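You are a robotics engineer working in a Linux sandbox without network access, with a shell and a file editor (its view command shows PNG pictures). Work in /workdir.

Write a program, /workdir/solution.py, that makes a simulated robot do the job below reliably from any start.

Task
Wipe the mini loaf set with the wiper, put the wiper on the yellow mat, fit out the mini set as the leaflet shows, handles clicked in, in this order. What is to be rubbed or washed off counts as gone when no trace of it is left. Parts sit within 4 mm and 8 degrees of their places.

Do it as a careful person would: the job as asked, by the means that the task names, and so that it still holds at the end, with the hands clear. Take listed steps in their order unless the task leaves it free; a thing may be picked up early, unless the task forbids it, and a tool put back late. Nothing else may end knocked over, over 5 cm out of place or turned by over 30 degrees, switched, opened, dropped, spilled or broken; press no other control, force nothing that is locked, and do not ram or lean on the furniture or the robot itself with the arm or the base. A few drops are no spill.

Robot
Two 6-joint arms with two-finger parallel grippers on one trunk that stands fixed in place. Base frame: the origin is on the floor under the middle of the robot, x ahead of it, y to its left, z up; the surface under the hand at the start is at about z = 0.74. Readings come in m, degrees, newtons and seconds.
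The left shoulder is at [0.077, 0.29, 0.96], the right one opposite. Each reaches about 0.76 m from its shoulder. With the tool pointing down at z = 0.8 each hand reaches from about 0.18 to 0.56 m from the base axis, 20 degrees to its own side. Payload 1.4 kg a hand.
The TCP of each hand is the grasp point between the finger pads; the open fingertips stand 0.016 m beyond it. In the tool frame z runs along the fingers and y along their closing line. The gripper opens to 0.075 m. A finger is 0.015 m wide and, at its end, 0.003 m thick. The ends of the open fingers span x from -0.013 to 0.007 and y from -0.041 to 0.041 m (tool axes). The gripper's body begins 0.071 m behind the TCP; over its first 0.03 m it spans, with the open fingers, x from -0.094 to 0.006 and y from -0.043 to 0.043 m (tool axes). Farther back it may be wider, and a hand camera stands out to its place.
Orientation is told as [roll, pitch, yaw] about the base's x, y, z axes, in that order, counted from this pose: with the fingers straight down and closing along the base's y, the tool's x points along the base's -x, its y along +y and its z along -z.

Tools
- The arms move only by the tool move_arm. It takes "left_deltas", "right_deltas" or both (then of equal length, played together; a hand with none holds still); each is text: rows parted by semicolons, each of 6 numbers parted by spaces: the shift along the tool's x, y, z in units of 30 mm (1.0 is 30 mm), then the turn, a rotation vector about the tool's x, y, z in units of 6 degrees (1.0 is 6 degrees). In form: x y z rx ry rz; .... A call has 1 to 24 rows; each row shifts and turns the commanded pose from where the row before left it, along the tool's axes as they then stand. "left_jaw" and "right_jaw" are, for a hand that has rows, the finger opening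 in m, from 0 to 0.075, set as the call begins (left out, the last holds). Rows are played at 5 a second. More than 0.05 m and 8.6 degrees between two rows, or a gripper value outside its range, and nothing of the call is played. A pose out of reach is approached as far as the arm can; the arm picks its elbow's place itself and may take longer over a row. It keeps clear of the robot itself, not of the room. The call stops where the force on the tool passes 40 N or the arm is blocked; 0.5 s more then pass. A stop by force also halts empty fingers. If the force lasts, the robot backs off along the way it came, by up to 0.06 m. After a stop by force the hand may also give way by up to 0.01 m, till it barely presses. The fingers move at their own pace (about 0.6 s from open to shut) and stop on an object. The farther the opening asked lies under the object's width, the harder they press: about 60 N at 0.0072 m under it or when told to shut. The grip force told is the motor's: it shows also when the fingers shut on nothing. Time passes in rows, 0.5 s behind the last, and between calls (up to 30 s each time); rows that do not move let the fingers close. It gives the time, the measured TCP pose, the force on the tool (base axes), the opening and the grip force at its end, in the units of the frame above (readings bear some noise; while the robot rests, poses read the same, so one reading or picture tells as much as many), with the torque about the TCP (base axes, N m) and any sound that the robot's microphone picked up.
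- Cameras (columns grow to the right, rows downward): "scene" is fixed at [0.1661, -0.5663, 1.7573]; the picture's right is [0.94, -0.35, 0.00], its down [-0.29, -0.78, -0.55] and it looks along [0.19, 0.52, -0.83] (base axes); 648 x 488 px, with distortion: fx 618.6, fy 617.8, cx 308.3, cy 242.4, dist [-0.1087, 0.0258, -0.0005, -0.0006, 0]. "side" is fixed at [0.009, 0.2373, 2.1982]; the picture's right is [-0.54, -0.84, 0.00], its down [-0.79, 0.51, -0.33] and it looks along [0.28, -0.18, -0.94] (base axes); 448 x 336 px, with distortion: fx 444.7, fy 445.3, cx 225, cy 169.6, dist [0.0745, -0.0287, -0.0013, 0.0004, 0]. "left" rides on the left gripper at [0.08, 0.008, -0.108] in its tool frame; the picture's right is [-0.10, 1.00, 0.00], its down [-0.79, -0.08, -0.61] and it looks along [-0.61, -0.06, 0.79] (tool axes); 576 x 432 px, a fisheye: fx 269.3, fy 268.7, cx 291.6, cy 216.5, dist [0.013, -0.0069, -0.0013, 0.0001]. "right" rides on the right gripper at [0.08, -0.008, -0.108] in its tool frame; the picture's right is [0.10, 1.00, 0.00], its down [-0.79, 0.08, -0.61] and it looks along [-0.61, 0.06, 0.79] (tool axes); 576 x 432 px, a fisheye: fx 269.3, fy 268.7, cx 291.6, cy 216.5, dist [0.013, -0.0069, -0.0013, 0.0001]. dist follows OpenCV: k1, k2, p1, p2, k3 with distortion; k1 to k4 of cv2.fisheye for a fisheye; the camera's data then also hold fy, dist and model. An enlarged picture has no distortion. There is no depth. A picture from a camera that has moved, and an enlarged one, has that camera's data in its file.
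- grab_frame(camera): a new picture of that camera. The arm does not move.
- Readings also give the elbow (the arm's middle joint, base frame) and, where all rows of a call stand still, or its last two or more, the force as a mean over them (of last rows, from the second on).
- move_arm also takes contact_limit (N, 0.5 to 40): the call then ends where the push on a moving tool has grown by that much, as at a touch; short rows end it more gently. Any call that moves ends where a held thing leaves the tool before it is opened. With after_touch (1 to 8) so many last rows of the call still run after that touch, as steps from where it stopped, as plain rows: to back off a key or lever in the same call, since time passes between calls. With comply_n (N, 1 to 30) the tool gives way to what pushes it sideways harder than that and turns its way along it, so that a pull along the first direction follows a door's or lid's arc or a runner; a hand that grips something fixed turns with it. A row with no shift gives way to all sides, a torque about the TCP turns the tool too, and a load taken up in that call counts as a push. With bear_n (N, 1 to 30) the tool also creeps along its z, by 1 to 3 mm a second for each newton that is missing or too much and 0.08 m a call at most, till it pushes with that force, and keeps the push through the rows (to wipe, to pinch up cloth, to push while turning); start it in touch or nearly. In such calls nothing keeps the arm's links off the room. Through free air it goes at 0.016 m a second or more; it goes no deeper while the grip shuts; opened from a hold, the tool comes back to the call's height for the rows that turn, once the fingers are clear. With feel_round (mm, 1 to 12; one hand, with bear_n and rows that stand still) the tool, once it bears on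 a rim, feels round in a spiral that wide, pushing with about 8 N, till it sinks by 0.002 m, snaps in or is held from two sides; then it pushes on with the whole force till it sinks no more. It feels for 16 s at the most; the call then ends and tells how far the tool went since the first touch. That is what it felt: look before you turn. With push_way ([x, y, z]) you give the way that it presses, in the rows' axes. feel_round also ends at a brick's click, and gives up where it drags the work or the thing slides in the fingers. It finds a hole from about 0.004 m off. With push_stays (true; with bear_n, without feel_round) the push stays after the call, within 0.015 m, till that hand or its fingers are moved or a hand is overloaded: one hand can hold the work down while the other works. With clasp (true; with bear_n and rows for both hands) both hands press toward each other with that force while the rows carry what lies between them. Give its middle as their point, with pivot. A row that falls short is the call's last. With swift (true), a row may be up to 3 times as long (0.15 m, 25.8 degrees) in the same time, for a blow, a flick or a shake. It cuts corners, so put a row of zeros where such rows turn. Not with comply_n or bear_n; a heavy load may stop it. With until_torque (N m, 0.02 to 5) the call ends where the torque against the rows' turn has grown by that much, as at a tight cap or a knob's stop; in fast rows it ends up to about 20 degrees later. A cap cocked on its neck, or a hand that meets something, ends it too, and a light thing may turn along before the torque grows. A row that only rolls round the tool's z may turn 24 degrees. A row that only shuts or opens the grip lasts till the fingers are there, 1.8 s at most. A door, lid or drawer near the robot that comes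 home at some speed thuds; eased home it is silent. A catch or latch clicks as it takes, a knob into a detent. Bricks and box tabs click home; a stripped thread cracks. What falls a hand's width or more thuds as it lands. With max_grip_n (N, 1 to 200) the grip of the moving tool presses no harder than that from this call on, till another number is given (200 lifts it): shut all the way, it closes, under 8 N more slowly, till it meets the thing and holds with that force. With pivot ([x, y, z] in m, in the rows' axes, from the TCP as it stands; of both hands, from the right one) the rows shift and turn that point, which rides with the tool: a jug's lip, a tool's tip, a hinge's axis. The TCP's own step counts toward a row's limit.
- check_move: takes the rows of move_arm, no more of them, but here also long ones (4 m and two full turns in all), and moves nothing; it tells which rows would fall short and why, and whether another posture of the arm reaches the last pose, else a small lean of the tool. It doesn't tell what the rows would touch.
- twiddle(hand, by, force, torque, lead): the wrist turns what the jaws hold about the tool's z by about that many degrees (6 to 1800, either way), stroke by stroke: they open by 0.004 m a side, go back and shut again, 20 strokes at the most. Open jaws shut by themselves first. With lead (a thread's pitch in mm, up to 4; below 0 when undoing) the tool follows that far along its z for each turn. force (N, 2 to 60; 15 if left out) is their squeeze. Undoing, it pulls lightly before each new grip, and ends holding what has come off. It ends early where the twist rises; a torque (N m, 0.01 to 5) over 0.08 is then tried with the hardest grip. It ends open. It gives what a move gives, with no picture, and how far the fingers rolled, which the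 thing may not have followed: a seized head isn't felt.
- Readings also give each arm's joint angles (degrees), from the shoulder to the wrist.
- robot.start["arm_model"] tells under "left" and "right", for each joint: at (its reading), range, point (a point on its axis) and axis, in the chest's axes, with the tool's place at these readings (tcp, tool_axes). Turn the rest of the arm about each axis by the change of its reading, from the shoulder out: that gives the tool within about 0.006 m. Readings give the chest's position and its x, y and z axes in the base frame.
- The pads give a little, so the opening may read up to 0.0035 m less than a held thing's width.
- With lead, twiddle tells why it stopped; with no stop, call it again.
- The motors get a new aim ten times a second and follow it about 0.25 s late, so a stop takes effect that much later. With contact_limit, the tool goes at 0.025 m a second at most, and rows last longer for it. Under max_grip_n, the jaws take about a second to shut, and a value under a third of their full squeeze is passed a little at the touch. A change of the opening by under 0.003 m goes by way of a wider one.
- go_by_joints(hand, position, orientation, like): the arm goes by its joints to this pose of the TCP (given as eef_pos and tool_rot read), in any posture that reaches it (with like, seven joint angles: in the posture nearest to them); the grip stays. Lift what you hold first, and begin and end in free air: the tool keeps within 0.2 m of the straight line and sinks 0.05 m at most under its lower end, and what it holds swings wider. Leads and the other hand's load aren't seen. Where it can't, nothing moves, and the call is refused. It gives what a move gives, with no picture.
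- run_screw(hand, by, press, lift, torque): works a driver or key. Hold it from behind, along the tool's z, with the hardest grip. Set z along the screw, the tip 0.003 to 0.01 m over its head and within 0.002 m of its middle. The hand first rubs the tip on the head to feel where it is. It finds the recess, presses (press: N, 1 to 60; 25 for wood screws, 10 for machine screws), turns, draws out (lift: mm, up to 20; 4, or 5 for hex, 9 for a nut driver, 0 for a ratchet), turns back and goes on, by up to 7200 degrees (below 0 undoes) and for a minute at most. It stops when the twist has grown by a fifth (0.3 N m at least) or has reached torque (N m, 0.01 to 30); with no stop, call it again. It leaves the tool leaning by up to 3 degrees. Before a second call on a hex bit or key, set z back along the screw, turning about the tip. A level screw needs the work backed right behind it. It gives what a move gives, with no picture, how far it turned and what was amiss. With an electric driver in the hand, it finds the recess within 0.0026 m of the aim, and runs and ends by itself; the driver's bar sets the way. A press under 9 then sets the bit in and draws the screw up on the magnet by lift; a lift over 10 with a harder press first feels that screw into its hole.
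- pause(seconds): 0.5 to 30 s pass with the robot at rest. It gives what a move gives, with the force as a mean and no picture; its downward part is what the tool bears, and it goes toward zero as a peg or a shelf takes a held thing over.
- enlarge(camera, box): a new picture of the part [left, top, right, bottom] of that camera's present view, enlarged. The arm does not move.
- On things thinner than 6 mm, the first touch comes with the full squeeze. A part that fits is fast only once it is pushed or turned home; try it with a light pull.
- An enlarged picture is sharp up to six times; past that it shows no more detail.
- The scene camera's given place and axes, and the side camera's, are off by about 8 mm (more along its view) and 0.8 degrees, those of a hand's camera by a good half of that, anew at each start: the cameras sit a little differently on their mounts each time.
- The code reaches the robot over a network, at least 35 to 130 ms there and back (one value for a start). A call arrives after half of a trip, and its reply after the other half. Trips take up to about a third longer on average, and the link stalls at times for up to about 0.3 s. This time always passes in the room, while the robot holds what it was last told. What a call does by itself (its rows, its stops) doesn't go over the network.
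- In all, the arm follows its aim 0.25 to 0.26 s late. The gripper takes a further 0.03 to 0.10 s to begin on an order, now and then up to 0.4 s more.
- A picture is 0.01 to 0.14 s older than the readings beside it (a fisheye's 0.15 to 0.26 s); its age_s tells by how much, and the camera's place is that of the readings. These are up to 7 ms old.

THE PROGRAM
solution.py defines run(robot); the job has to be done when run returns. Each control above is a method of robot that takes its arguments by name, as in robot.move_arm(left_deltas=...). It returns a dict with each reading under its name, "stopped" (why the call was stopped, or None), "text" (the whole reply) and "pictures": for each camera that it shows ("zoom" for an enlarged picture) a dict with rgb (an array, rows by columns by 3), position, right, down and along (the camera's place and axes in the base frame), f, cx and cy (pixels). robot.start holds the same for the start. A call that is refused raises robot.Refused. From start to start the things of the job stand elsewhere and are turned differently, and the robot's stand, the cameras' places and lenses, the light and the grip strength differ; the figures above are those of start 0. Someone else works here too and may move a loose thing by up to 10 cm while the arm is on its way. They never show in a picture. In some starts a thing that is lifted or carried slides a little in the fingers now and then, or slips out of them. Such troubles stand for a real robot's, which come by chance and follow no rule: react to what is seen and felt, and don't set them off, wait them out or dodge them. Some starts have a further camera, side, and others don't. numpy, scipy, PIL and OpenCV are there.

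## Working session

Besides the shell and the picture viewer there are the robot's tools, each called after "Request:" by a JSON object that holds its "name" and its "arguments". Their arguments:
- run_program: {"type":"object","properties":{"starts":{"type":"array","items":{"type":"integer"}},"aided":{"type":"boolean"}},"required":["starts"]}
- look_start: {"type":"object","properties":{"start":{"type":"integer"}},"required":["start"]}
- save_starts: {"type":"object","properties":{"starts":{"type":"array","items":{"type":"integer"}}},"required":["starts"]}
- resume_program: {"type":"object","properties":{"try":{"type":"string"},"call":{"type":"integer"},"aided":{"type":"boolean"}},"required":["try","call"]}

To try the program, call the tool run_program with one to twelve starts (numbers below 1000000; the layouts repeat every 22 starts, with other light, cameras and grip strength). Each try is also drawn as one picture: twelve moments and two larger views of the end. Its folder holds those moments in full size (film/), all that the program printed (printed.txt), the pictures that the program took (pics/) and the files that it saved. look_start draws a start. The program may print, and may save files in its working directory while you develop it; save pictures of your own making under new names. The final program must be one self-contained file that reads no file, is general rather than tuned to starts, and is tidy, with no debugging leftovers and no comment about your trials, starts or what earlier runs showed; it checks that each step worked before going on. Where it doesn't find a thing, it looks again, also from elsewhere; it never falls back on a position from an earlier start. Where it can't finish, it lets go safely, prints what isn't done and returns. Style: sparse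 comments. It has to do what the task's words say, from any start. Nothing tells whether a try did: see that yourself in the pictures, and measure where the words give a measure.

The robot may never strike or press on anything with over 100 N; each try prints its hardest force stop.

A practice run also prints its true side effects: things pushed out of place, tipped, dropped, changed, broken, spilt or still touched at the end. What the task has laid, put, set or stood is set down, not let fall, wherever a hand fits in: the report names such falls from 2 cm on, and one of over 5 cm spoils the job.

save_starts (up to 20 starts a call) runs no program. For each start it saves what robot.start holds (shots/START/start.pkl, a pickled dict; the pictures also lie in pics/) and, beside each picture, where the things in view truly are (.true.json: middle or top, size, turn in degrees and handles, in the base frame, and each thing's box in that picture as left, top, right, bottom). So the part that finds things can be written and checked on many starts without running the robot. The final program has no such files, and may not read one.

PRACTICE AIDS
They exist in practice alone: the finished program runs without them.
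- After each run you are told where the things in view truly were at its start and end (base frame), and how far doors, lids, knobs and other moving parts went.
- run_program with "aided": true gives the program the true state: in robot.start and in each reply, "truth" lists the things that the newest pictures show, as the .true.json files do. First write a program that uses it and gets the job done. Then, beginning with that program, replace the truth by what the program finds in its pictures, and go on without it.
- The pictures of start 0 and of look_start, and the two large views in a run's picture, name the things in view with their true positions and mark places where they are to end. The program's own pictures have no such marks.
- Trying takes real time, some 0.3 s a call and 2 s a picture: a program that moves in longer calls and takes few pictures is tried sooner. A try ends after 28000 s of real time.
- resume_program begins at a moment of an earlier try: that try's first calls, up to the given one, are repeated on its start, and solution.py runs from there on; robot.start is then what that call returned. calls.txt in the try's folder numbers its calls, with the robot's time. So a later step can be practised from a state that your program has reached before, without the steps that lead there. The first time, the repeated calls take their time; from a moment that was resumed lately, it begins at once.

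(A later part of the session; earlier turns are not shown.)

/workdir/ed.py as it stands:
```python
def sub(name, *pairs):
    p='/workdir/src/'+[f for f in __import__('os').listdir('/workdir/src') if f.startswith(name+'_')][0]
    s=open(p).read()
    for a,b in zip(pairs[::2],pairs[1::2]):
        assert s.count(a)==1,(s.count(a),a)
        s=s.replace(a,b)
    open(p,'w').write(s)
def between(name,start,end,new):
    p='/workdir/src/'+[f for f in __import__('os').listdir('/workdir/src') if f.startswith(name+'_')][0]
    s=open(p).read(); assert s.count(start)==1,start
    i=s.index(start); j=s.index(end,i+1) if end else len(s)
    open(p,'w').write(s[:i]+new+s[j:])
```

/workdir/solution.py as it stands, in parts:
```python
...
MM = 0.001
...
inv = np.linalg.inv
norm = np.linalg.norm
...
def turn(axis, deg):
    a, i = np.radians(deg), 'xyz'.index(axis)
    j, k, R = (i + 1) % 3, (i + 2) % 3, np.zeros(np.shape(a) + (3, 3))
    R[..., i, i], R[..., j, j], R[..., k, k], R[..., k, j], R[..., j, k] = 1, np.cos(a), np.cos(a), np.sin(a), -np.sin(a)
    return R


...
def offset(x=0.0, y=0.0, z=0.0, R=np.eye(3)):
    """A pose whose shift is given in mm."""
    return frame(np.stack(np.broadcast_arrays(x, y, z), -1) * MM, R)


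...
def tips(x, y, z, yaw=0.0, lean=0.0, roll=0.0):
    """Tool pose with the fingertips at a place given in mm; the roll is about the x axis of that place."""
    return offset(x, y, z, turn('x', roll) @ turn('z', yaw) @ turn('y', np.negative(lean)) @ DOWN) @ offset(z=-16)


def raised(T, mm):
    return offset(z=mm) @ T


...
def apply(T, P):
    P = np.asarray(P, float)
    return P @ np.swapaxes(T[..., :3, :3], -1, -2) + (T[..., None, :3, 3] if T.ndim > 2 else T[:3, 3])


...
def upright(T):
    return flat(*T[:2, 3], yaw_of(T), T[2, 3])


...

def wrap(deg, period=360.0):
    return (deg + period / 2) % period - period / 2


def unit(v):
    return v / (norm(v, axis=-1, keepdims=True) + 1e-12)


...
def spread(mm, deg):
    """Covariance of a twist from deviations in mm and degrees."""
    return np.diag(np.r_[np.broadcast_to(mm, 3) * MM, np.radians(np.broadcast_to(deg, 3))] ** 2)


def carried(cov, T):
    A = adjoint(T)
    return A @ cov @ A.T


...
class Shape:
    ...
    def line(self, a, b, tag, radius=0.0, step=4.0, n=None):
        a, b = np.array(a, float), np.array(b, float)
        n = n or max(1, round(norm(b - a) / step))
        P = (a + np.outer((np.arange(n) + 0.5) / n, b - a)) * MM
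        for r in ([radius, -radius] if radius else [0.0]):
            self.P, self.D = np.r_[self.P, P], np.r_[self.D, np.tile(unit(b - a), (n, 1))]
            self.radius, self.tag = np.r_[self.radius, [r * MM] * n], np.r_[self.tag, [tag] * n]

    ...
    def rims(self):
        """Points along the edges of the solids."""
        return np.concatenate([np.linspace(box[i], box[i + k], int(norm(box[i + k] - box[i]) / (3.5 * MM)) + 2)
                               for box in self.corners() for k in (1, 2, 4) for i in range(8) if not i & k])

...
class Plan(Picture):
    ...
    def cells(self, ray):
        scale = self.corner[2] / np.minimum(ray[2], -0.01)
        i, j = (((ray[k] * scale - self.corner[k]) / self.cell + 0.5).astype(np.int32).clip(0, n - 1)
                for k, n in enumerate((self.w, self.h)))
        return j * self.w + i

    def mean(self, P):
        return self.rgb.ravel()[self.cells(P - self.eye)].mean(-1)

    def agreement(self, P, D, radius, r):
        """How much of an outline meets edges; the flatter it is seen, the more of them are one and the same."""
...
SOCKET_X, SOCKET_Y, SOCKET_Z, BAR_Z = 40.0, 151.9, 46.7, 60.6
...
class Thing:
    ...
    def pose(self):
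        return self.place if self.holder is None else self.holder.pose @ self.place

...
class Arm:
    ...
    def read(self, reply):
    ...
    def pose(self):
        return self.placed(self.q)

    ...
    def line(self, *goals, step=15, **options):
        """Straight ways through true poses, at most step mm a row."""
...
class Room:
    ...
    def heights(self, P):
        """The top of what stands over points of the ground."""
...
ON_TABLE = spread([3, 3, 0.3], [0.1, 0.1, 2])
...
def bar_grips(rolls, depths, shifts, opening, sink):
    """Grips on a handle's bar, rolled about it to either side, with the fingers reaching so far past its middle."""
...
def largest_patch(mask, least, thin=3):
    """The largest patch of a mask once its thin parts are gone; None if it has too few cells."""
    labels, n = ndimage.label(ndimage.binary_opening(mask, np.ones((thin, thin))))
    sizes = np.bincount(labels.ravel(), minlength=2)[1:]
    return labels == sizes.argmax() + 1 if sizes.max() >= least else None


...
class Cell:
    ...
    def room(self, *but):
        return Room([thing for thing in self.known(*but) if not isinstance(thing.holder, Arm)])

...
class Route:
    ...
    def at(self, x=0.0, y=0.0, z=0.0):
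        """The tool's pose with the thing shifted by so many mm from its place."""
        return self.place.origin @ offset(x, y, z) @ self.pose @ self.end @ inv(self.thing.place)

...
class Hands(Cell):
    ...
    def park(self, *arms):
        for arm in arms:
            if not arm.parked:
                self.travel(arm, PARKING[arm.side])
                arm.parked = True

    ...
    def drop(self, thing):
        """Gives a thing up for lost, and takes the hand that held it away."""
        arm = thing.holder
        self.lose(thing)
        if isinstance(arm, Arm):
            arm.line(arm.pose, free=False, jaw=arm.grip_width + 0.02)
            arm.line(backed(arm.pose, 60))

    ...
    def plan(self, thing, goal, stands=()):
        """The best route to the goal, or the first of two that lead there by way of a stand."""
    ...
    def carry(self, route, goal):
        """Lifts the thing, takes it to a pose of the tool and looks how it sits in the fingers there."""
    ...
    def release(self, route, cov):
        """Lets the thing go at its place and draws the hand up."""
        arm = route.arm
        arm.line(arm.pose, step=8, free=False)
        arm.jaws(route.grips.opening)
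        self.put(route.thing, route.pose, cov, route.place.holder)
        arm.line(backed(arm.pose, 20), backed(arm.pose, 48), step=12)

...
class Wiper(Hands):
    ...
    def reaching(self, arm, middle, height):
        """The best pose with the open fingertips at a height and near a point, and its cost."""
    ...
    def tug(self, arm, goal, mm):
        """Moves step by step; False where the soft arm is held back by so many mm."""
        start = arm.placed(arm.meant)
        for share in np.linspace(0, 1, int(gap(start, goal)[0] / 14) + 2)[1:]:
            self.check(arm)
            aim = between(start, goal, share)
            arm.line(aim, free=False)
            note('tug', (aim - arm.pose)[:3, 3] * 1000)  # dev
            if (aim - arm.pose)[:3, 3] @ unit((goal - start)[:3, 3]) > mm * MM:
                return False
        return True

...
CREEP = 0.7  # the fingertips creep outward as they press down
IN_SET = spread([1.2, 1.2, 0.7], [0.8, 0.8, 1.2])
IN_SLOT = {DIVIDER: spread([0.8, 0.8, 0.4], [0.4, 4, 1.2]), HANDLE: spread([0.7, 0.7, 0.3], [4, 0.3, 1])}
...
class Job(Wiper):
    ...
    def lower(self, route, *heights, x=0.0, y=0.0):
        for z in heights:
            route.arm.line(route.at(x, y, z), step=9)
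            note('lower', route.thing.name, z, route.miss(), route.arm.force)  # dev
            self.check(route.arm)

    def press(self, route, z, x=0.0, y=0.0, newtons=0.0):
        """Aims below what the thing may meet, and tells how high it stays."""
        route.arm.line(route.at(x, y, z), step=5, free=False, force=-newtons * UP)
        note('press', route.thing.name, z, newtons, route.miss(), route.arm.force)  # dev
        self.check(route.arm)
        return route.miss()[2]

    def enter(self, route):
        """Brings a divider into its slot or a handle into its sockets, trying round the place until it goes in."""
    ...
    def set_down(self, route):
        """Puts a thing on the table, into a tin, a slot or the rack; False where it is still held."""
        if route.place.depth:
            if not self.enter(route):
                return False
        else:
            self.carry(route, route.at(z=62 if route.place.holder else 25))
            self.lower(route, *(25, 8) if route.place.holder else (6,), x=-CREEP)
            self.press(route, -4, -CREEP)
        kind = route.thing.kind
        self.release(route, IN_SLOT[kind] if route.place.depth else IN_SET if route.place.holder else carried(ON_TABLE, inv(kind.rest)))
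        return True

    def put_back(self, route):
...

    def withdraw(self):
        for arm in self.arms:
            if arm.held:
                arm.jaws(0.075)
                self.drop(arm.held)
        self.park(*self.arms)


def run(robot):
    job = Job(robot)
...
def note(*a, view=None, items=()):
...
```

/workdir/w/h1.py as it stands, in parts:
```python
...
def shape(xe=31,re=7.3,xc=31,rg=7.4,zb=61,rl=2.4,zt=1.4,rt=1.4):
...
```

View /workdir/tmp/m33.png

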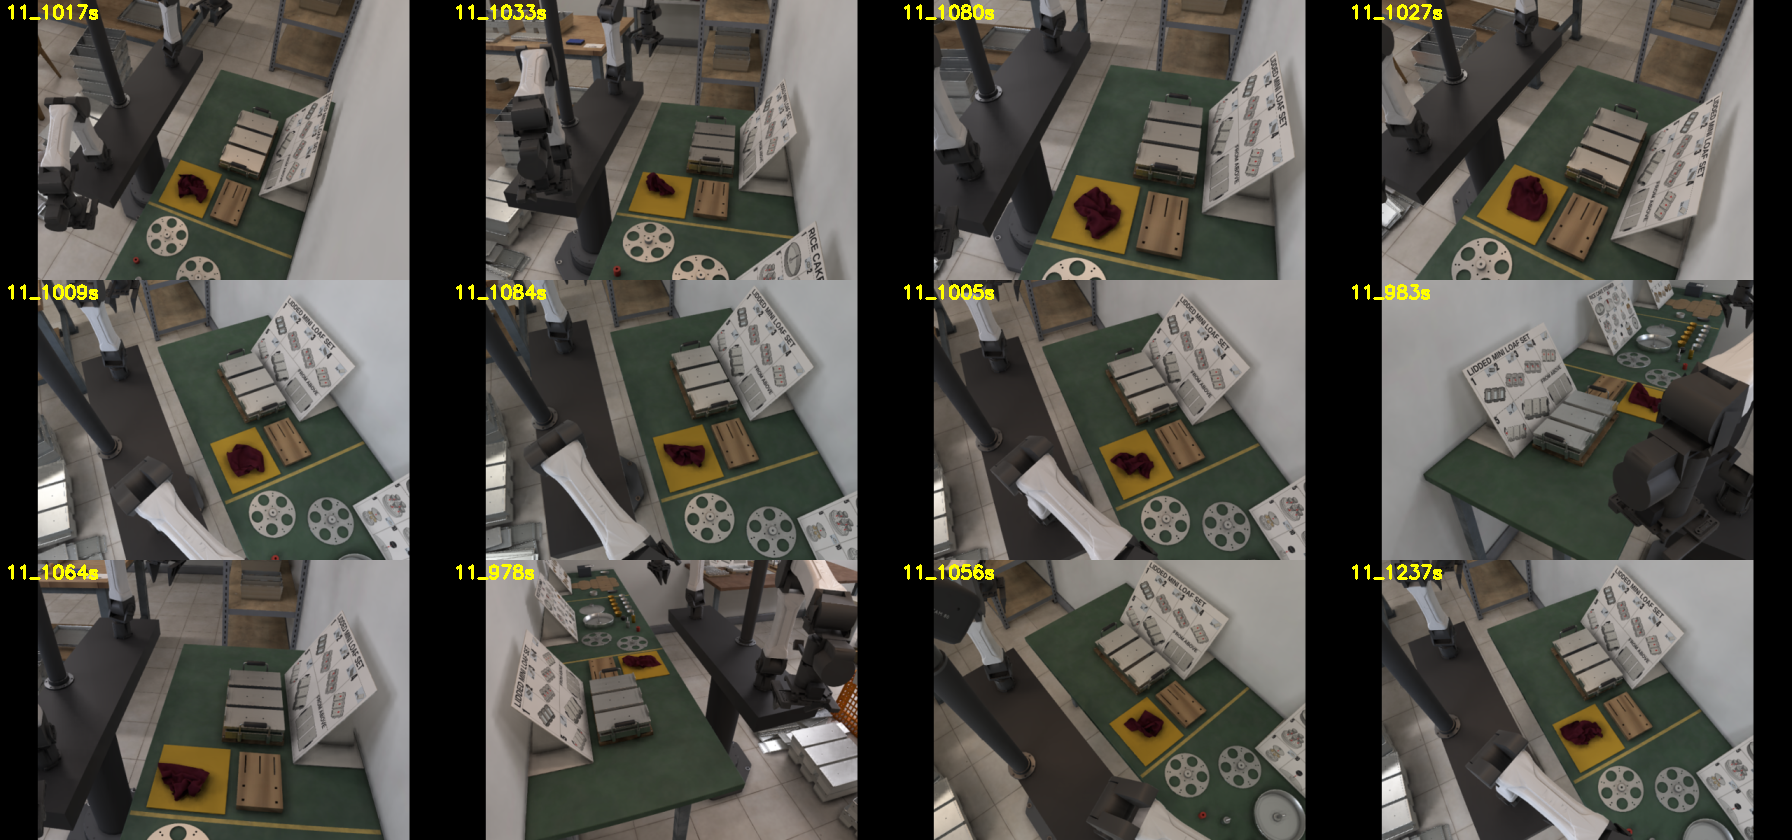

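View /workdir/tmp/t33.png

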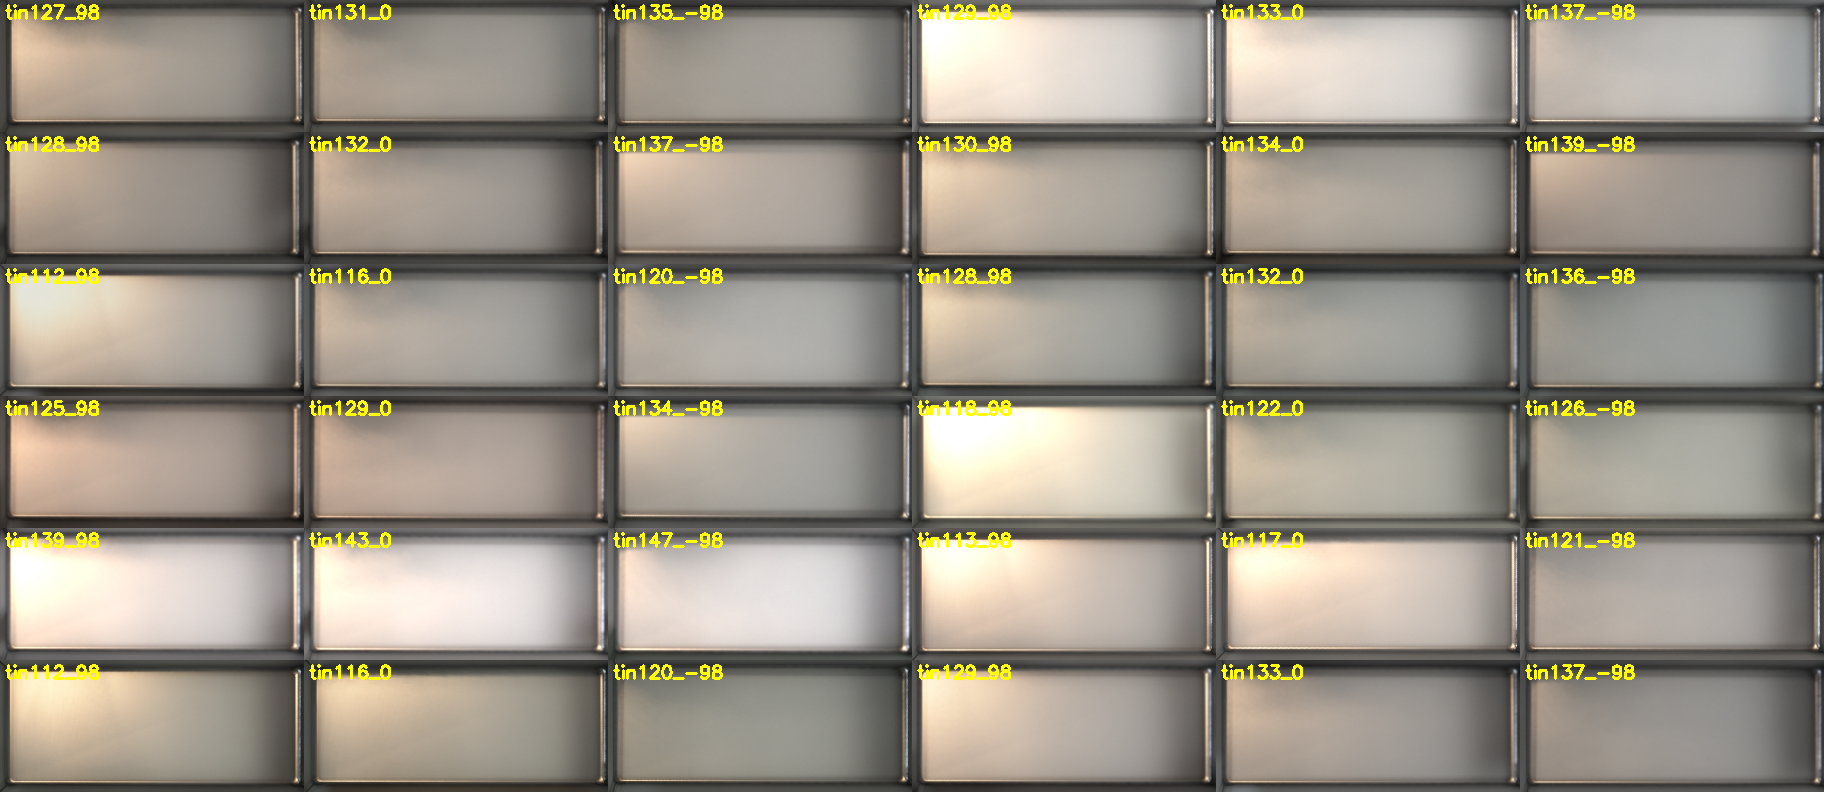

